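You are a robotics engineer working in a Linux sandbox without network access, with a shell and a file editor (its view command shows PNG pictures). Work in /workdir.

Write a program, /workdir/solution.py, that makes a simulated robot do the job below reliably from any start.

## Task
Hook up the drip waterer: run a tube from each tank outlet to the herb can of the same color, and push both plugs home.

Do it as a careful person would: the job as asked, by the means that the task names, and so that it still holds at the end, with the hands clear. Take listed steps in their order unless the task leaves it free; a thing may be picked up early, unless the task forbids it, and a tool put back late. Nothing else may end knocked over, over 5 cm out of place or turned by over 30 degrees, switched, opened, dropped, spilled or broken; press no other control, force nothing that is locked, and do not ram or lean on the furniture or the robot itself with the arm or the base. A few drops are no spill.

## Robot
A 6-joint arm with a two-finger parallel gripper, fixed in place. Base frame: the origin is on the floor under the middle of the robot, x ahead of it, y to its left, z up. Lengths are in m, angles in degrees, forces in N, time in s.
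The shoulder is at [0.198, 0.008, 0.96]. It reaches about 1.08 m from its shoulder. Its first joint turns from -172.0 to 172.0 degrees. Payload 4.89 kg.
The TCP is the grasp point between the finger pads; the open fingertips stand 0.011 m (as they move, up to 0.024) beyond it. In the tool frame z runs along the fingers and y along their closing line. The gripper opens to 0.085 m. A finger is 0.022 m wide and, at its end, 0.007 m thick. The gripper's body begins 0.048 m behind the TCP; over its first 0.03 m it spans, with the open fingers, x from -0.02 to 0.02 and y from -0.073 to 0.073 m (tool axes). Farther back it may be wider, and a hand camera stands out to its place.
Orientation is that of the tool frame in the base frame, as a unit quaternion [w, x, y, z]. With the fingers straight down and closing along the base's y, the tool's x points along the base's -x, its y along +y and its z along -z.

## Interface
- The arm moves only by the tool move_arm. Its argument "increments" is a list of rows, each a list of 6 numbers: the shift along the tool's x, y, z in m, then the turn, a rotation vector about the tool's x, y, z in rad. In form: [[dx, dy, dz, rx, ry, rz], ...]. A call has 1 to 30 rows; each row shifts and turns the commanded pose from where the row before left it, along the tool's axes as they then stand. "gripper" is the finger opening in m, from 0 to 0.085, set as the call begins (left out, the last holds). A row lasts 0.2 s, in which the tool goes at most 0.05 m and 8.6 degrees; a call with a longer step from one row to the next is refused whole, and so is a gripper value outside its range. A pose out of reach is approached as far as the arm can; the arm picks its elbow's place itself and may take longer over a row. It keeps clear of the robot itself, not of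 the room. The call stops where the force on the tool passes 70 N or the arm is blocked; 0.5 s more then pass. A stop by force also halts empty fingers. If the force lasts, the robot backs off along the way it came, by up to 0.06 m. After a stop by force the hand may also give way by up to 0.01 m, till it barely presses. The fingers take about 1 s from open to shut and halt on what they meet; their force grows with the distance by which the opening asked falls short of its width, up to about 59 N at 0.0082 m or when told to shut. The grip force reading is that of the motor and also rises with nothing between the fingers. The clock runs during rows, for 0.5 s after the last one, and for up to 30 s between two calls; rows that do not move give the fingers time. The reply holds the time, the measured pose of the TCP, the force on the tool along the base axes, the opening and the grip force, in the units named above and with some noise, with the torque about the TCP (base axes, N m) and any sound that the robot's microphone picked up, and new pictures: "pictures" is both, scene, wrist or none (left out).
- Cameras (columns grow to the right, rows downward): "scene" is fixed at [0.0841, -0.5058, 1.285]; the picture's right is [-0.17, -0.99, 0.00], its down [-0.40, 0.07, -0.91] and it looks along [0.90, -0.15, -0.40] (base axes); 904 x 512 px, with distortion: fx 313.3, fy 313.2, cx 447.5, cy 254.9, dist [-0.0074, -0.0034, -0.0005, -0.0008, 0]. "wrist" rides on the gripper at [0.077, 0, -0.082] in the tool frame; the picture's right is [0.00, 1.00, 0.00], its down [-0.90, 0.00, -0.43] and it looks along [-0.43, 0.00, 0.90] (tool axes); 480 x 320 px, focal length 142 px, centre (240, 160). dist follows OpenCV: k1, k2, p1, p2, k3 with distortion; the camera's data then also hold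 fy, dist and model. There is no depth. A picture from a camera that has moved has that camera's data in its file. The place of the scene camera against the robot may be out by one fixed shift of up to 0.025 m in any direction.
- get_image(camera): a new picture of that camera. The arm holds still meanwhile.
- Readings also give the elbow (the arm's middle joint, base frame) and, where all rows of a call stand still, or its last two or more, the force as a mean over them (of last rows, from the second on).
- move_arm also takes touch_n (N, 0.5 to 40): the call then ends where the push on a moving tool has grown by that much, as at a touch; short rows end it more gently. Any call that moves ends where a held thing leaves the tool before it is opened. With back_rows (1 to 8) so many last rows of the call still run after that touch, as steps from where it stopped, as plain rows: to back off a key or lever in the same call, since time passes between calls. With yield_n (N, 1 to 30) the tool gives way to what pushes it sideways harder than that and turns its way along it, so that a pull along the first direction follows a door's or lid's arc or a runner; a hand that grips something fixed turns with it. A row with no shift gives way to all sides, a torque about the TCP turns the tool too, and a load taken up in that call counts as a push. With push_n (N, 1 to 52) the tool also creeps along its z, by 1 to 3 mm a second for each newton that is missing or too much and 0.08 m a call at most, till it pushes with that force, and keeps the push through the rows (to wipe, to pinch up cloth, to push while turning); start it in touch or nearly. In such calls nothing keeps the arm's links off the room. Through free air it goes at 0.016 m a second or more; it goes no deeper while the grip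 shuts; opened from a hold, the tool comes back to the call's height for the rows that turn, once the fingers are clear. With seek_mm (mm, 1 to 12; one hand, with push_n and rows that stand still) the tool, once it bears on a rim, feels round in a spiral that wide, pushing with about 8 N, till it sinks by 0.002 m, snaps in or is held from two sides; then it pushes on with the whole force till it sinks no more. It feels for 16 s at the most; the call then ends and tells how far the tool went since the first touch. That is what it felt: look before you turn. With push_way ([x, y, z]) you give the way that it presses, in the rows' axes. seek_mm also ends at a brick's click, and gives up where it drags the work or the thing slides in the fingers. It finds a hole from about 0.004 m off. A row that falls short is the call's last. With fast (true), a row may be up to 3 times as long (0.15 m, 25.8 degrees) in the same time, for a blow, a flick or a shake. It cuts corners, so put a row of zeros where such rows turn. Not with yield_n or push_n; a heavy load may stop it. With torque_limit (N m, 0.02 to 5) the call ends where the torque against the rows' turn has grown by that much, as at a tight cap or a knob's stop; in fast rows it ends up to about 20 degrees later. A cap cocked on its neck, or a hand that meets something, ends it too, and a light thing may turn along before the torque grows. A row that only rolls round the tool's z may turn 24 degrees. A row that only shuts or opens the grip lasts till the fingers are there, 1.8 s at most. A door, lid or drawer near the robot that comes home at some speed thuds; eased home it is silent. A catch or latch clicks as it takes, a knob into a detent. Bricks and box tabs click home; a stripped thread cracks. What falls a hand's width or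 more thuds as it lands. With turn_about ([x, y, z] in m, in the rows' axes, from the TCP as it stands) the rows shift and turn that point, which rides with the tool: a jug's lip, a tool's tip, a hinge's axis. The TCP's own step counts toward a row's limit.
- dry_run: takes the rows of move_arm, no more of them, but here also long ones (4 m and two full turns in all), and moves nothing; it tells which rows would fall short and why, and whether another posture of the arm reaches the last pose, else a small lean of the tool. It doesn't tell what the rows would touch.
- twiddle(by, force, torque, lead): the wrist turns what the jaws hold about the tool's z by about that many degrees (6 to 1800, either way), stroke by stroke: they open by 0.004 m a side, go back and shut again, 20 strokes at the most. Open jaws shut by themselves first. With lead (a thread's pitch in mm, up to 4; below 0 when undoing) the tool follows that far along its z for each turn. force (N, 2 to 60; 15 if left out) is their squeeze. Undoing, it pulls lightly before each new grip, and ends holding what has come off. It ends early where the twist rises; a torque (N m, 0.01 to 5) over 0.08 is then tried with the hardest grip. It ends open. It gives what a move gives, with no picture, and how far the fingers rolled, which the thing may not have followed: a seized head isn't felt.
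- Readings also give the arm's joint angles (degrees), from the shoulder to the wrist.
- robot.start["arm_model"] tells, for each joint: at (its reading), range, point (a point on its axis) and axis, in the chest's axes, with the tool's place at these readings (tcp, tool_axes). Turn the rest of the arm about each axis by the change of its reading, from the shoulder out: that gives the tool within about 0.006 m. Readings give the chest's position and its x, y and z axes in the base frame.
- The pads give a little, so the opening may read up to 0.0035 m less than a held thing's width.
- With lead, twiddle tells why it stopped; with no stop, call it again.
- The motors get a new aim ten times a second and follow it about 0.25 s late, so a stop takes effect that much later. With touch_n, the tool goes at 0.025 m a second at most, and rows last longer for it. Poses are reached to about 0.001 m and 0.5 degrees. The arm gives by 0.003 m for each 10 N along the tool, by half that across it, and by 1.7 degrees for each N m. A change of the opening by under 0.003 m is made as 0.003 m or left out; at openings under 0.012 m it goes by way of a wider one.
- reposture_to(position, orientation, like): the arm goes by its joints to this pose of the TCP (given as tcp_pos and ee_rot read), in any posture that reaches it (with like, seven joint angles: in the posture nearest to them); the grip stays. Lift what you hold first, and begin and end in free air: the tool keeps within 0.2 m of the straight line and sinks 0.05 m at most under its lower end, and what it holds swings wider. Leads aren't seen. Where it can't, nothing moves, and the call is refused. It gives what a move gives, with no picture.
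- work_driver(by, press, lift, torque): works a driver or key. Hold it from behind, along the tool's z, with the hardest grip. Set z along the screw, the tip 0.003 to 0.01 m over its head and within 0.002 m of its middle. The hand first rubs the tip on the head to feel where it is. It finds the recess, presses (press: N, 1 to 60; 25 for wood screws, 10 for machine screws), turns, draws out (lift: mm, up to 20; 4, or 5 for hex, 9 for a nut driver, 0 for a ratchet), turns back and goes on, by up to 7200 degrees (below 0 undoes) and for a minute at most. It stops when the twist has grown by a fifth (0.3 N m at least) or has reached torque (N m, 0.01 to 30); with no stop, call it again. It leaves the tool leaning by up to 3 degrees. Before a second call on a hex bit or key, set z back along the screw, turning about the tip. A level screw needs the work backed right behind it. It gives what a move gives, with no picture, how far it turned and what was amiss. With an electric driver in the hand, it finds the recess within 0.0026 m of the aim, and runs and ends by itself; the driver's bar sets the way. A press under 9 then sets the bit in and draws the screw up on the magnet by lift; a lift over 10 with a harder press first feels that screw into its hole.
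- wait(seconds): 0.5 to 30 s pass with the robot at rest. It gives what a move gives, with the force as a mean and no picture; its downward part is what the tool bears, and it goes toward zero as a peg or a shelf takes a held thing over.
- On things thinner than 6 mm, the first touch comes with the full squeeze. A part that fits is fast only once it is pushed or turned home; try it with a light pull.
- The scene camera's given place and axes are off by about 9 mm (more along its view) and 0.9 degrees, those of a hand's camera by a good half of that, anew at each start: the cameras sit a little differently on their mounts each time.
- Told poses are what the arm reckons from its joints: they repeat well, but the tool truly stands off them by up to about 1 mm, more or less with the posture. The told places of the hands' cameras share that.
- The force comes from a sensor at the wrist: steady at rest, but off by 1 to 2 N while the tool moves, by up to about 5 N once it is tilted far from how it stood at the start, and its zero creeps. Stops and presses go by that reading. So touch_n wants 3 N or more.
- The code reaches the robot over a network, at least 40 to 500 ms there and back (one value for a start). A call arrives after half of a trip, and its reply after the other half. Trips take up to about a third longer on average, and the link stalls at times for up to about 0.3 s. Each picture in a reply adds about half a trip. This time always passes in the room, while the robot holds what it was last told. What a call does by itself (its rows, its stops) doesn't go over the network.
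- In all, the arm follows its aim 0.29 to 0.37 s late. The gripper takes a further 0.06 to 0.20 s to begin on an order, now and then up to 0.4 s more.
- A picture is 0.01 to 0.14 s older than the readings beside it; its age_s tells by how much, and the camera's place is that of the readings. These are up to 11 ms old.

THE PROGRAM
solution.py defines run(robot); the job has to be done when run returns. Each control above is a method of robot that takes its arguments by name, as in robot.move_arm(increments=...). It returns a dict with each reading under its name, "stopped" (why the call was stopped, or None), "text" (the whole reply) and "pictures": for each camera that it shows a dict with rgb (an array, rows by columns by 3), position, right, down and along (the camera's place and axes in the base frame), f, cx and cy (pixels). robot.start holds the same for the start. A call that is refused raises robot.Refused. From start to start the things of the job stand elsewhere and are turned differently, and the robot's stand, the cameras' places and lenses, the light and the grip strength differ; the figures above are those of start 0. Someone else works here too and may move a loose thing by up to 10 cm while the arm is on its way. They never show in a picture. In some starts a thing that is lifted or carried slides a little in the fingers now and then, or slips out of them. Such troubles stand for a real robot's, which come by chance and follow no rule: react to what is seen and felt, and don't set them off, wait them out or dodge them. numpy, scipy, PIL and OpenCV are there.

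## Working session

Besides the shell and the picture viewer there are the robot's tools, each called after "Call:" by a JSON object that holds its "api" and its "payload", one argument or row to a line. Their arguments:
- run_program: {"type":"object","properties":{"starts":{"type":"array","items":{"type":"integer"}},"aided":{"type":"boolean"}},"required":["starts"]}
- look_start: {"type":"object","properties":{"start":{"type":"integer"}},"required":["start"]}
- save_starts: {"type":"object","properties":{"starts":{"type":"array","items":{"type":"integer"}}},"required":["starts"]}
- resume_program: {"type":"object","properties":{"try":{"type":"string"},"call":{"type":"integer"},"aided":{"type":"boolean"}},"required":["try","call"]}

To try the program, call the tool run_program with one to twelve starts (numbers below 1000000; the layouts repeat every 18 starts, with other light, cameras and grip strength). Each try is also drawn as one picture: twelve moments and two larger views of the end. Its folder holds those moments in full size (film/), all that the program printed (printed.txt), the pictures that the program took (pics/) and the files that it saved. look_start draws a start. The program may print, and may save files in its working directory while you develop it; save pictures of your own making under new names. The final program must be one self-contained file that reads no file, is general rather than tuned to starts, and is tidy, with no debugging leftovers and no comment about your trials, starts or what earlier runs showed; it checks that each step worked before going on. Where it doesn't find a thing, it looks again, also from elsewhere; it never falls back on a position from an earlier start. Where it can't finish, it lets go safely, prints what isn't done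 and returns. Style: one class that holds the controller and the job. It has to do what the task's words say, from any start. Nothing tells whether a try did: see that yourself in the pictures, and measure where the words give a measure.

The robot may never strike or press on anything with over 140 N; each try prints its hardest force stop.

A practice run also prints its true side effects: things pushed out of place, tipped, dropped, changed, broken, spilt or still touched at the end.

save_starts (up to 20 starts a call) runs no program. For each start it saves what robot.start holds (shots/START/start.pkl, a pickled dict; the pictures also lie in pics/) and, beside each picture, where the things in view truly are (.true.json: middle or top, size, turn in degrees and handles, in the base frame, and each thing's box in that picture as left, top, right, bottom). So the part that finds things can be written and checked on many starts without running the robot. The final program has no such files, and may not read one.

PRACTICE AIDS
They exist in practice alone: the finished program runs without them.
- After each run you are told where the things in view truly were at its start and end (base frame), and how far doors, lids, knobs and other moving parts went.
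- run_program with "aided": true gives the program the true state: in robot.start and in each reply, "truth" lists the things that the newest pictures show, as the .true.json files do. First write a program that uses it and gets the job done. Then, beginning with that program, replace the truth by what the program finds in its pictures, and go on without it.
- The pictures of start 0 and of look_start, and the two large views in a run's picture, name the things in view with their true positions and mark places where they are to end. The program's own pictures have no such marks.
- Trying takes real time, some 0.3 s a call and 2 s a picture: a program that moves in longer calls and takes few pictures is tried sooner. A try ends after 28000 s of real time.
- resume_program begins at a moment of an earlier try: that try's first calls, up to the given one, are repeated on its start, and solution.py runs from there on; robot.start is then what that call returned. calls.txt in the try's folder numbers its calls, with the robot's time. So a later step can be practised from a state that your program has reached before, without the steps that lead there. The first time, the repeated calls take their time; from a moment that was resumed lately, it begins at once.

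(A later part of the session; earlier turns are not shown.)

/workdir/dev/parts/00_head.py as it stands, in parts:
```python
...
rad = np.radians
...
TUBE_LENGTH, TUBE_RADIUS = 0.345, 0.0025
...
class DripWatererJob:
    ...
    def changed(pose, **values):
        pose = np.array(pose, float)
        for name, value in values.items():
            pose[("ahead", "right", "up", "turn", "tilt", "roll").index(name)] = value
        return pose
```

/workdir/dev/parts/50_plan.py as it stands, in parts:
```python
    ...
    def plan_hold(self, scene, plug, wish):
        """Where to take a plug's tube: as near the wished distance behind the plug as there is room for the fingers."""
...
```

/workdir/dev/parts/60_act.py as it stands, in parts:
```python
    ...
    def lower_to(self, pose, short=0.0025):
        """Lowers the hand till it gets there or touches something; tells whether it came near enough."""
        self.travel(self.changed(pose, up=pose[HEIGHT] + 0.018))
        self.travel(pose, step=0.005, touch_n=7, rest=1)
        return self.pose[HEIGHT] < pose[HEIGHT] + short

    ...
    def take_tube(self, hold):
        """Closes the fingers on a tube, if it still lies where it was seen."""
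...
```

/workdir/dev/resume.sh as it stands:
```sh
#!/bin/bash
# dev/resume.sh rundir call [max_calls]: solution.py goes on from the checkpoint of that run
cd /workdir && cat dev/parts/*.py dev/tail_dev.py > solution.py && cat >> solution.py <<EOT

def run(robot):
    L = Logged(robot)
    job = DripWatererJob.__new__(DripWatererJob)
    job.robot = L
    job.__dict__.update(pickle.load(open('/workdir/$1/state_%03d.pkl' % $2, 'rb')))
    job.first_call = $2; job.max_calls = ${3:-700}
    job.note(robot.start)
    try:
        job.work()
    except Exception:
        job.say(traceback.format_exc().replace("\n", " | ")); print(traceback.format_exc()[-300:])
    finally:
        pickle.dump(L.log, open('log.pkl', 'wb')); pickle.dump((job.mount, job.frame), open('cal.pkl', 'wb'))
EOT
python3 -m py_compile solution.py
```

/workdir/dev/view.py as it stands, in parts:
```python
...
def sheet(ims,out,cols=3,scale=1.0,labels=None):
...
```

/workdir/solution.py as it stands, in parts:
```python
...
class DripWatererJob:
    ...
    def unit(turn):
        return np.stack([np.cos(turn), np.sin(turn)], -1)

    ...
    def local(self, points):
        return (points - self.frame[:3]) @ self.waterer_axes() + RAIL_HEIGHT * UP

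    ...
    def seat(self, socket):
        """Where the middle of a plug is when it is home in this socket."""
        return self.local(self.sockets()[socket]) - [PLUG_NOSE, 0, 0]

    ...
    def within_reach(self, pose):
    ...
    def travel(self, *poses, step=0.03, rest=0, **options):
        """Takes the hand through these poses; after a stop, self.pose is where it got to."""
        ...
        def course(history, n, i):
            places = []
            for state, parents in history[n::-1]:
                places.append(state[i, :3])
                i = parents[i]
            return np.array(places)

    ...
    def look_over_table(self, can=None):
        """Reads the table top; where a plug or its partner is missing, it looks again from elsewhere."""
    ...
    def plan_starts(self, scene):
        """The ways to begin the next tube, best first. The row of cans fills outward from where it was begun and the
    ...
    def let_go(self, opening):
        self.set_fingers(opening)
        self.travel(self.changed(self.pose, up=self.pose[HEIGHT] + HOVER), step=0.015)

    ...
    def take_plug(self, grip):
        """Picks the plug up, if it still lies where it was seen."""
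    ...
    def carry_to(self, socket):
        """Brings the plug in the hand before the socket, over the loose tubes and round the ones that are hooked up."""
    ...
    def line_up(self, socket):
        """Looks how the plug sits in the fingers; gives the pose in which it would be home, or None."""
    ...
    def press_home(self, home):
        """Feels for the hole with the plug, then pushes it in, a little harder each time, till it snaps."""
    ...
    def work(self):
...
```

View /workdir/tmp/v.png

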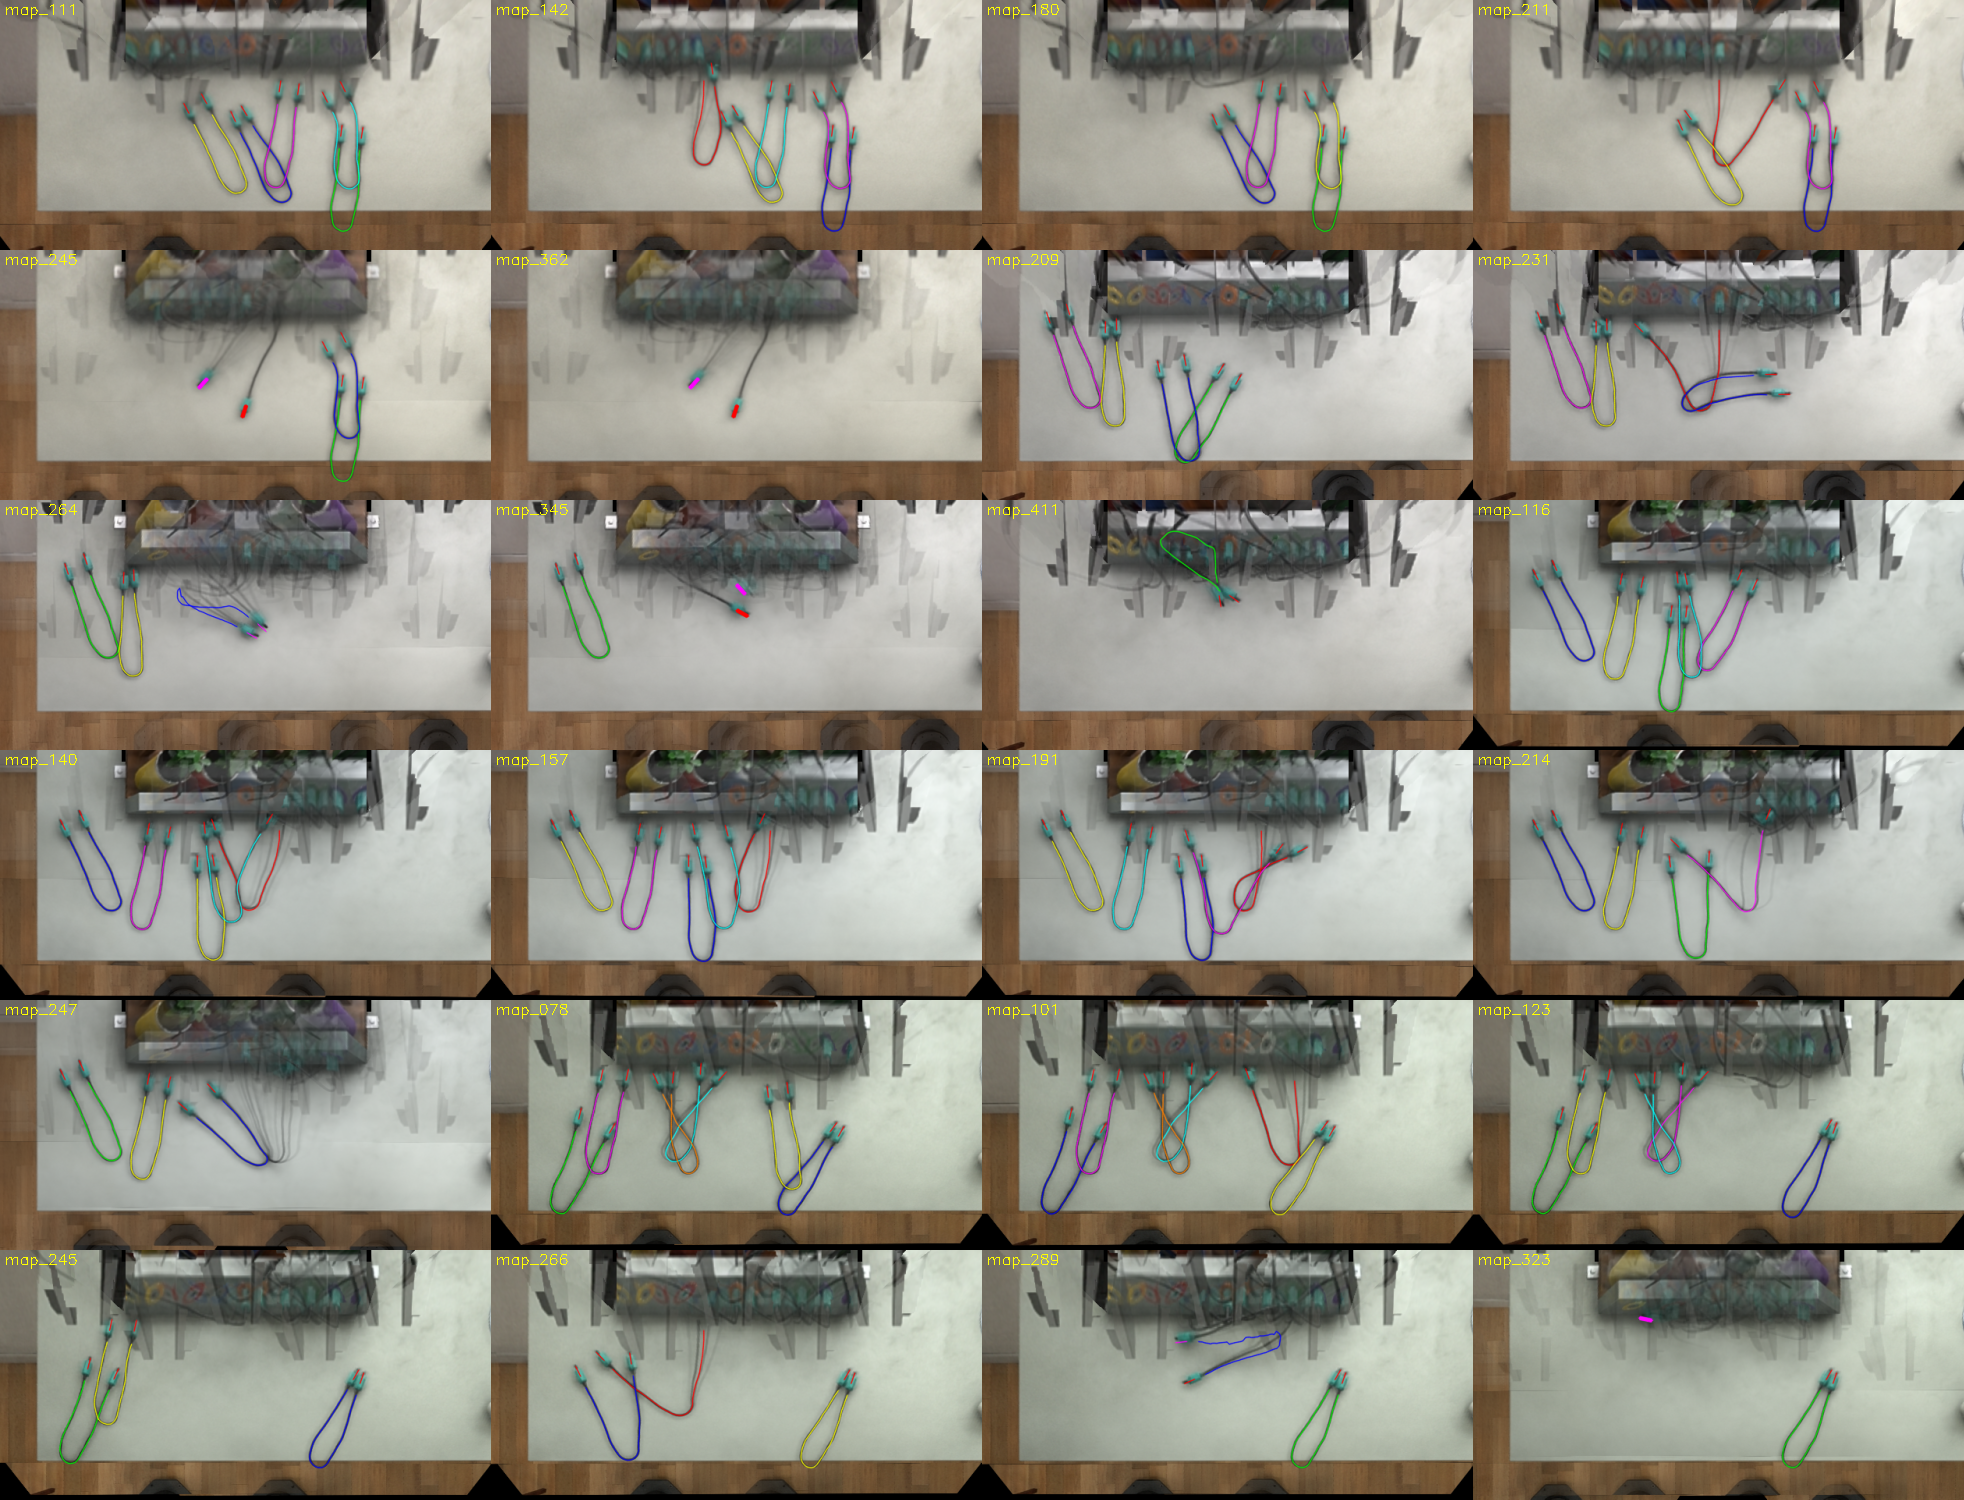

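```bash
cd /workdir
cat > dev/rexp.sh <<'EOF'
#!/bin/bash
# dev/rexp.sh rundir call expfile: solution.py runs experiment(job) from the checkpoint of that run
cd /workdir && dev/resume.sh $1 $2 && sed -i 's/^        job.work()$/        experiment(job)/' solution.py && cat >> solution.py <<EOT

def plugs_true(job, reply):
    return [job.local(np.array(t['centre'])) for t in reply.get('truth', []) if t['name'] == 'tube plug']
EOT
cat $3 >> solution.py; python3 -m py_compile solution.py
EOF
chmod +x dev/rexp.sh; ls runs/016_start14/state_* runs/016_start4/state_* runs/016_start0/state_* runs/016_start12/state_*| sed 's/.*start//; s/.pkl//; s/state_//' | tr '\n' ' '
cat > tmp/e1.py <<'EOF'
def experiment(j):
    scene = j.look_over_table()
    best = j.plan_starts(scene)[0]
    plug, grip = best.plug, best.grip
    print('A', plug.at.round(3), 'B', plug.partner.at.round(3), 'socket', grip.socket)
    assert j.take_plug(grip)
    def go(p, rest=2):
        p = j.within_reach(np.array(p, float))
        r = j.travel(p, step=0.02, rest=rest, pictures="both")
        print(p[:3].round(3), [q.round(3).tolist() for q in plugs_true(j, r) if abs(q[2] - .034) > .003 and abs(q[2] - .158) > .003 and q[2] > 0.0095])
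    p0 = j.pose.copy(); bend = plug.course[len(plug.course) // 2, :2]; mate = plug.partner.at
    side = np.sign((mate - plug.at) @ j.unit(plug.turn + np.pi / 2))
    w = j.unit(plug.turn)
    go([*(bend + 0.16 * w), 0.11, p0[3], p0[4], 0])
    go([*(bend + 0.10 * w), 0.19, p0[3], p0[4], 0])
    go([*((bend * 2 + mate) / 3 + 0.07 * w), 0.27, p0[3], p0[4], 0])
    go([*((bend + mate) / 2 + 0.06 * w), 0.33, p0[3], p0[4], 0])
    go([*((bend + mate) / 2 + 0.06 * w), 0.39, p0[3], p0[4], 0], 10)
    rs = j.seat(grip.socket)[1]
    go([-0.08, rs + side * 0.09, 0.39, 0, p0[4], 0], 10)
    go([-0.08, rs + side * 0.08, 0.31, 0, p0[4], 0])
    go([-0.08, rs + side * 0.04, 0.25, 0, p0[4], 0])
    go([-0.08, rs, 0.18, 0, p0[4], 0])
    go([-0.07, rs, 0.10, 0, p0[4], 0])
    go([-0.06, rs, 0.04, 0, p0[4], 0])
    j.carry_to(grip.socket); home = j.line_up(grip.socket); print(j.press_home(home)); j.filled.add(grip.socket); j.let_go(0.025)
    j.look_over_table(grip.socket)
EOF
dev/rexp.sh runs/016_start14 202 tmp/e1.py
```

```text
0/012 0/034 0/056 0/078 0/100 0/122 0/138 0/164 0/186 0/209 0/231 0/253 0/275 0/291 0/307 0/328 0/351 0/367 0/401 12/012 12/036 12/071 12/094 12/116 12/139 12/155 12/171 12/194 12/216 12/238 12/259 12/282 12/306 14/012 14/035 14/058 14/075 14/099 14/123 14/144 14/170 14/202 14/224 14/247 14/273 14/297 14/328 14/372 14/404 14/411 14/418 14/425 14/432 14/439 14/456 14/473 14/480 14/487 14/494 14/501 14/508 14/515 14/522 14/529 14/546 14/553 14/570 14/587 14/594 14/611 14/618 14/625 14/632 14/639 14/646 4/012 4/036 4/058 4/082 4/104 4/135 4/151 4/173 4/204 4/228 4/260 4/293 4/324 4/345 4/371 4/394 4/426 
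```

Call:
{"api": "resume_program", "payload": {
  "try": "016_start14",
  "call": 202,
  "aided": true
}}

```text
start 14: the program ran to its end; ended at 607 s after 39 calls; force stops 0; side effects: none; picture: runs/017_start14/film.png
truly, at the start (base frame, m): drip tube middle [0.732, -0.471, 0.743]; tube plug middle [0.787, -0.56, 0.747], turned -162.0 degrees; tube plug middle [0.751, -0.579, 0.747], turned -161.0 degrees; drip tube middle [0.667, -0.44, 0.744]; tube plug middle [0.682, -0.543, 0.747], turned 179.0 degrees; tube plug middle [0.661, -0.547, 0.747], turned -175.0 degrees; drip tube middle [0.531, -0.37, 0.745]; tube plug middle [0.577, -0.467, 0.747], turned -170.0 degrees; tube plug middle [0.526, -0.48, 0.747], turned -170.0 degrees; drip tube middle [0.5, -0.363, 0.745]; tube plug middle [0.464, -0.464, 0.748], turned 148.0 degrees; tube plug middle [0.431, -0.444, 0.747], turned 150.0 degrees; drip tube middle [0.351, -0.357, 0.743]; tube plug middle [0.386, -0.459, 0.747], turned -172.0 degrees; tube plug middle [0.346, -0.465, 0.747], turned -172.0 degrees; drip tube middle [0.154, -0.516, 0.743]
truly, at the end (base frame, m): drip tube middle [0.732, -0.471, 0.743]; tube plug middle [0.787, -0.56, 0.748], turned -162.0 degrees; tube plug middle [0.751, -0.579, 0.748], turned -161.0 degrees; drip tube middle [0.669, -0.438, 0.744]; tube plug middle [0.683, -0.543, 0.747], turned -179.0 degrees; tube plug middle [0.667, -0.544, 0.747], turned -173.0 degrees; drip tube middle [0.476, -0.434, 0.753]; tube plug middle [0.577, -0.482, 0.748], turned -147.0 degrees; tube plug middle [0.445, -0.569, 0.774], turned 179.0 degrees; drip tube middle [0.442, -0.353, 0.742]; tube plug middle [0.456, -0.253, 0.669], turned -10.0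 degrees; tube plug middle [0.315, -0.411, 0.748], turned 90.0 degrees; drip tube middle [0.298, -0.542, 0.839]; tube plug middle [0.253, -0.67, 0.897], turned 179.0 degrees; tube plug middle [0.381, -0.57, 0.774], turned -180.0 degrees; drip tube middle [0.308, -0.545, 0.85]
A [-0.1   -0.081] B [-0.113 -0.132] socket 3
[-0.125 -0.1    0.11 ] [[-0.092, -0.141, 0.01], [-0.126, -0.1, 0.11], [-0.177, -0.012, 0.012]]
[-0.184 -0.09   0.19 ] [[-0.185, -0.09, 0.19], [-0.222, -0.011, 0.023]]
[-0.157 -0.104  0.27 ] [[-0.159, -0.104, 0.27], [-0.233, -0.013, 0.054]]
[-0.139 -0.113  0.33 ] [[-0.116, -0.161, 0.022], [-0.14, -0.112, 0.33], [-0.235, -0.104, 0.072], [-0.109, -0.124, 0.022]]
[-0.139 -0.113  0.39 ] [[-0.194, -0.204, 0.084], [-0.14, -0.113, 0.389], [-0.247, -0.073, 0.13], [-0.182, -0.102, 0.069]]
[-0.08 -0.09  0.39] [[-0.103, -0.167, 0.079], [-0.081, -0.089, 0.391], [-0.164, -0.038, 0.129], [-0.096, -0.071, 0.071]]
[-0.08 -0.08  0.31] [[-0.054, -0.152, 0.021], [-0.081, -0.08, 0.31], [-0.176, -0.072, 0.041], [-0.177, -0.018, 0.019]]
[-0.08 -0.04  0.25] [[-0.052, -0.101, 0.013], [-0.08, -0.039, 0.249], [-0.146, 0.058, 0.011]]
[-0.08  0.    0.18] [[-0.05, -0.121, 0.01], [-0.08, -0.0, 0.18]]
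[-0.07  0.    0.1 ] [[-0.071, -0.0, 0.1]]
[-0.06  0.    0.04] [[-0.06, 0.0, 0.04]]
True
```

```bash
cd /workdir && ls runs/017_start14/pics | grep scene.png | tr '\n' ' '; python3 - <<'EOF'
import cv2,glob,sys
sys.path.insert(0,'dev'); from view import sheet
F=sorted(glob.glob('runs/017_start14/pics/*scene.png'))
print(len(F), cv2.imread(F[-1]).shape)
sheet([F[len(F)//2]]+sorted(glob.glob('runs/017_start14/map_*')),'tmp/v.png',2,0.9)
EOF
```

```text
257_scene.png 258_scene.png 259_scene.png 260_scene.png 261_scene.png 262_scene.png 263_scene.png 264_scene.png 265_scene.png 266_scene.png 267_scene.png 11 (512, 904, 3)
```

View /workdir/tmp/v.png

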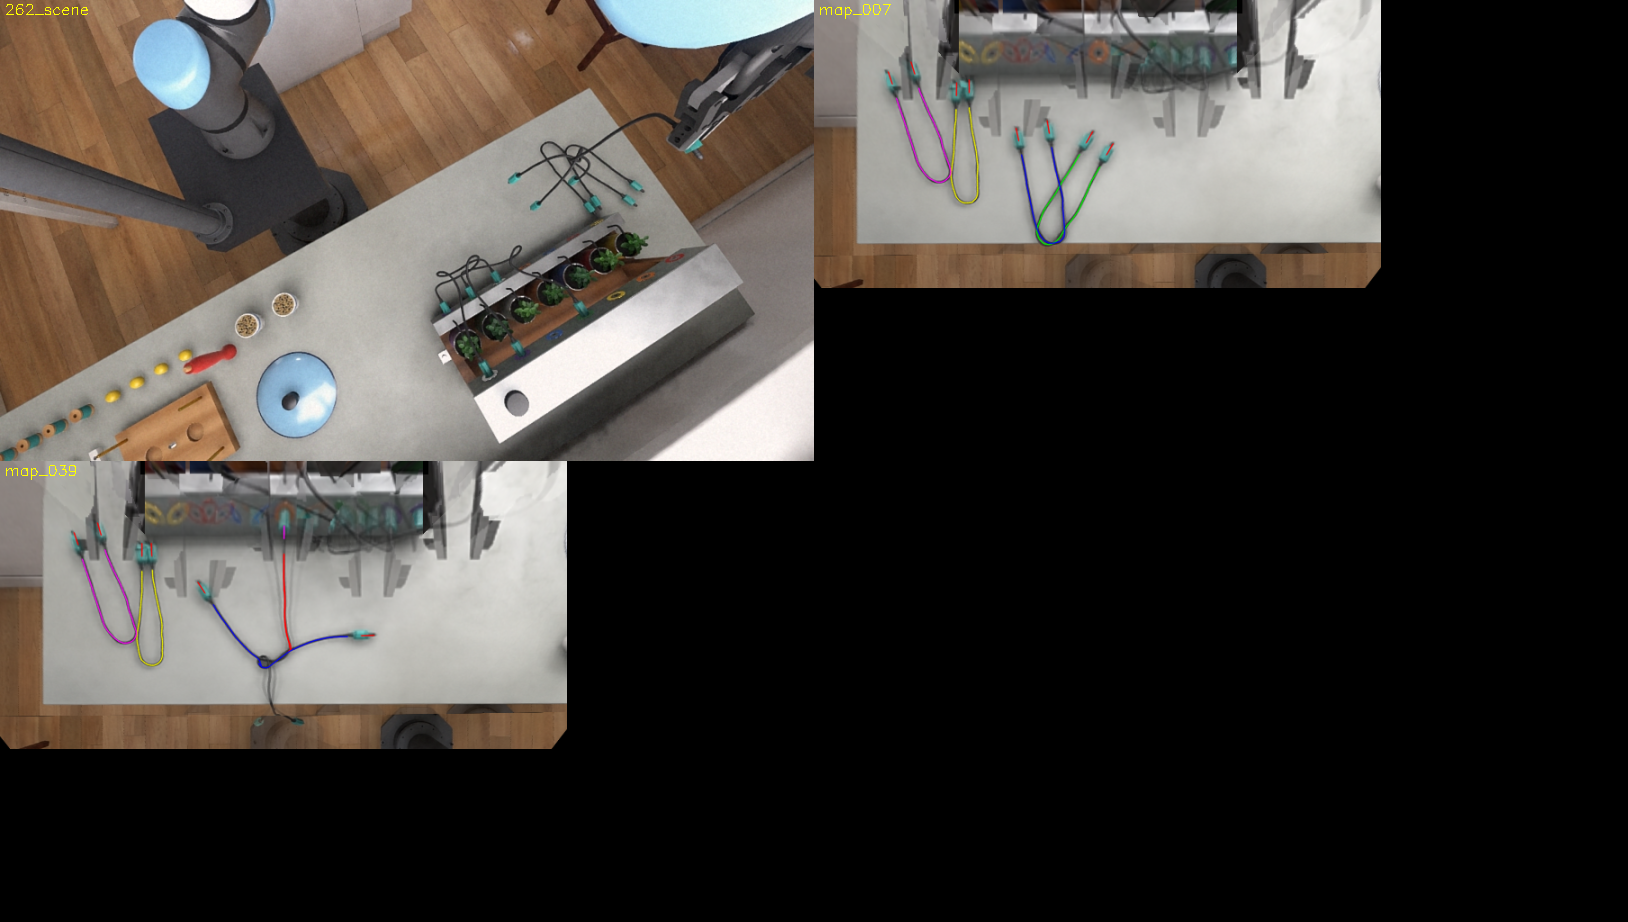

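```bash
cd /workdir
cat > tmp/e2.py <<'EOF'
def relay(j, scene, plug, shift=0.0, pitch=45):
    hold = j.plan_hold(scene, plug, TUBE_LENGTH / 2 - 0.04)
    print('A', plug.at.round(3), 'B', plug.partner.at.round(3), 'hold', hold.pose.round(3), round(hold.behind, 3), round(hold.risk, 1))
    assert j.take_tube(hold)
    def go(p, rest=2):
        p = j.within_reach(np.array(p, float))
        r = j.travel(p, step=0.02, rest=rest, pictures="scene")
        print(p[:3].round(3), [q.round(3).tolist() for q in plugs_true(j, r) if abs(q[2] - .034) > .003 and abs(q[2] - .158) > .003 and q[2] > 0.0095])
    p0 = j.pose.copy(); w = j.unit(p0[3]); x = p0[:2]
    go([*(x + 0.02 * w), 0.08, p0[3], rad(-pitch * .6), 0])
    go([*(x + 0.06 * w), 0.15, p0[3], rad(-pitch), 0])
    go([*(x + 0.09 * w), 0.20, p0[3], rad(-pitch), 0])
    go([*(x + 0.09 * w), 0.25, p0[3], rad(-pitch), 0], 6)
    y = np.array([-0.14, x[1] + shift])
    go([*y, 0.25, 0, 0, 0], 6)
    go([*y, 0.16, 0, 0, 0])
    go([*(y - [0.02, 0]), 0.11, 0, 0, 0])
    go([*(y - [0.045, 0]), 0.06, 0, 0, 0])
    go([*(y - [0.06, 0]), 0.02, 0, 0, 0])
    j.lower_to(j.changed(j.pose, up=0.009)); j.let_go(hold.opening)

def experiment(j):
    scene = j.look_over_table()
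    plug = min(scene.loose, key=lambda p: np.linalg.norm(p.at - [-0.113, -0.132]))
    relay(j, scene, plug)
    scene = j.look_over_table()
    plug = min(scene.loose, key=lambda p: np.linalg.norm(p.at - [-0.03, -0.21]))
    relay(j, scene, plug, 0.02)
    scene = j.look_over_table()
EOF
dev/rexp.sh runs/016_start14 202 tmp/e2.py
```

```text
(no output)
```

Call:
{"api": "resume_program", "payload": {
  "try": "016_start14",
  "call": 202,
  "aided": true
}}

```text
start 14: the program ran to its end; ended at 626 s after 55 calls; force stops 0; side effects: none; picture: runs/018_start14/film.png
truly, at the start (base frame, m): drip tube middle [0.732, -0.471, 0.743]; tube plug middle [0.787, -0.56, 0.747], turned -162.0 degrees; tube plug middle [0.751, -0.579, 0.747], turned -161.0 degrees; drip tube middle [0.667, -0.44, 0.744]; tube plug middle [0.682, -0.543, 0.747], turned 179.0 degrees; tube plug middle [0.661, -0.547, 0.747], turned -175.0 degrees; drip tube middle [0.531, -0.37, 0.745]; tube plug middle [0.577, -0.467, 0.747], turned -170.0 degrees; tube plug middle [0.526, -0.48, 0.747], turned -170.0 degrees; drip tube middle [0.5, -0.363, 0.745]; tube plug middle [0.464, -0.464, 0.748], turned 148.0 degrees; tube plug middle [0.431, -0.444, 0.747], turned 150.0 degrees; drip tube middle [0.351, -0.357, 0.743]; tube plug middle [0.386, -0.459, 0.747], turned -172.0 degrees; tube plug middle [0.346, -0.465, 0.747], turned -172.0 degrees; drip tube middle [0.154, -0.516, 0.743]
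truly, at the end (base frame, m): drip tube middle [0.735, -0.47, 0.743]; tube plug middle [0.787, -0.56, 0.748], turned -162.0 degrees; tube plug middle [0.751, -0.58, 0.748], turned -164.0 degrees; drip tube middle [0.648, -0.427, 0.75]; tube plug middle [0.688, -0.527, 0.748], turned -157.0 degrees; tube plug middle [0.64, -0.532, 0.748], turned 177.0 degrees; drip tube middle [0.582, -0.385, 0.749]; tube plug middle [0.569, -0.48, 0.748], turned 3.0 degrees; tube plug middle [0.537, -0.484, 0.748], turned -32.0 degrees; drip tube middle [0.543, -0.354, 0.744]; tube plug middle [0.609, -0.437, 0.748], turned -150.0 degrees; tube plug middle [0.626, -0.41, 0.748], turned -117.0 degrees; drip tube middle [0.298, -0.542, 0.839]; tube plug middle [0.253, -0.67, 0.897], turned 179.0 degrees; tube plug middle [0.381, -0.57, 0.774], turned -180.0 degrees; drip tube middle [0.308, -0.545, 0.85]
A [-0.113 -0.132] B [-0.1   -0.081] hold [-0.213 -0.113  0.007 -0.197  0.     0.   ] 0.106 2.0
[-0.193 -0.117  0.08 ] [[-0.111, -0.132, 0.012], [-0.117, -0.016, 0.01]]
[-0.154 -0.125  0.15 ] [[-0.111, -0.133, 0.043], [-0.13, -0.092, 0.018], [-0.214, -0.165, 0.016]]
[-0.125 -0.13   0.2  ] [[-0.08, -0.138, 0.094]]
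[-0.131 -0.123  0.25 ] [[-0.087, -0.131, 0.144]]
[-0.14  -0.113  0.25 ] [[-0.071, -0.111, 0.18], [-0.193, -0.109, 0.025]]
[-0.14  -0.113  0.16 ] [[-0.073, -0.114, 0.088], [-0.098, -0.044, 0.011]]
[-0.16  -0.113  0.11 ] [[-0.059, -0.076, 0.011]]
[-0.185 -0.113  0.06 ] [[-0.098, -0.131, 0.011]]
[-0.2   -0.113  0.02 ] []
A [-0.039 -0.214] B [-0.037 -0.236] hold [-0.192 -0.207  0.007  0.139  0.     0.   ] 0.158 0.3
[-0.172 -0.204  0.08 ] []
[-0.132 -0.199  0.15 ] []
[-0.103 -0.195  0.2  ] []
[-0.115 -0.179  0.25 ] []
[-0.14  -0.187  0.25 ] [[-0.148, -0.183, 0.04], [-0.076, -0.188, 0.118]]
[-0.14  -0.187  0.16 ] [[-0.131, -0.188, 0.011], [-0.082, -0.186, 0.025]]
[-0.16  -0.187  0.11 ] [[-0.05, -0.271, 0.01], [-0.042, -0.178, 0.015]]
[-0.185 -0.187  0.06 ] []
[-0.2   -0.187  0.02 ] []
```

```bash
cd /workdir && python3 - <<'EOF'
import cv2,glob,sys
sys.path.insert(0,'dev'); from view import sheet
F=sorted(glob.glob('runs/018_start14/pics/*scene.png'))
sheet([cv2.imread(f)[60:300,480:860] for f in (F[1],F[3],F[4],F[6],F[7],F[13],F[14],F[15])]+[cv2.imread(f)[40:280,20:400] for f in sorted(glob.glob('runs/018_start14/map_*'))],'tmp/v.png',4,1.1)
EOF
```

```text
(no output)
```

View /workdir/tmp/v.png

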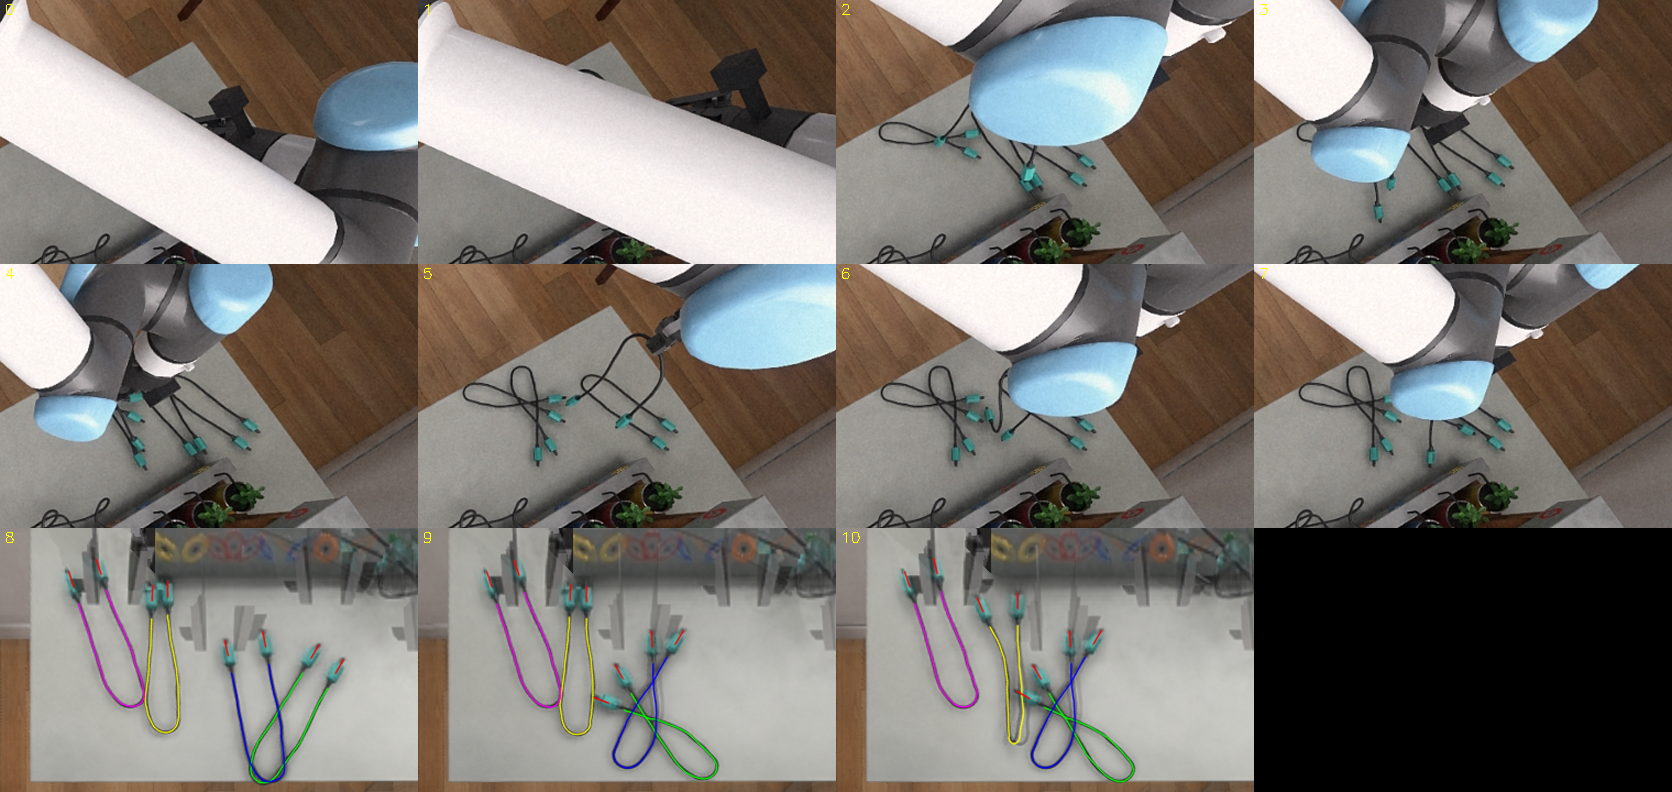

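```bash
cd /workdir && wc -l dev/parts/*.py dev/tail_dev.py && ls
```

```text
  125 dev/parts/00_head.py
   91 dev/parts/10_motion.py
   39 dev/parts/20_camera.py
  164 dev/parts/30_survey.py
  330 dev/parts/40_table.py
  174 dev/parts/50_plan.py
  185 dev/parts/60_act.py
   70 dev/parts/70_job.py
   58 dev/tail_dev.py
 1236 total
__pycache__
dev
keep
pics
runs
shots
solution.py
start0
tmp
```

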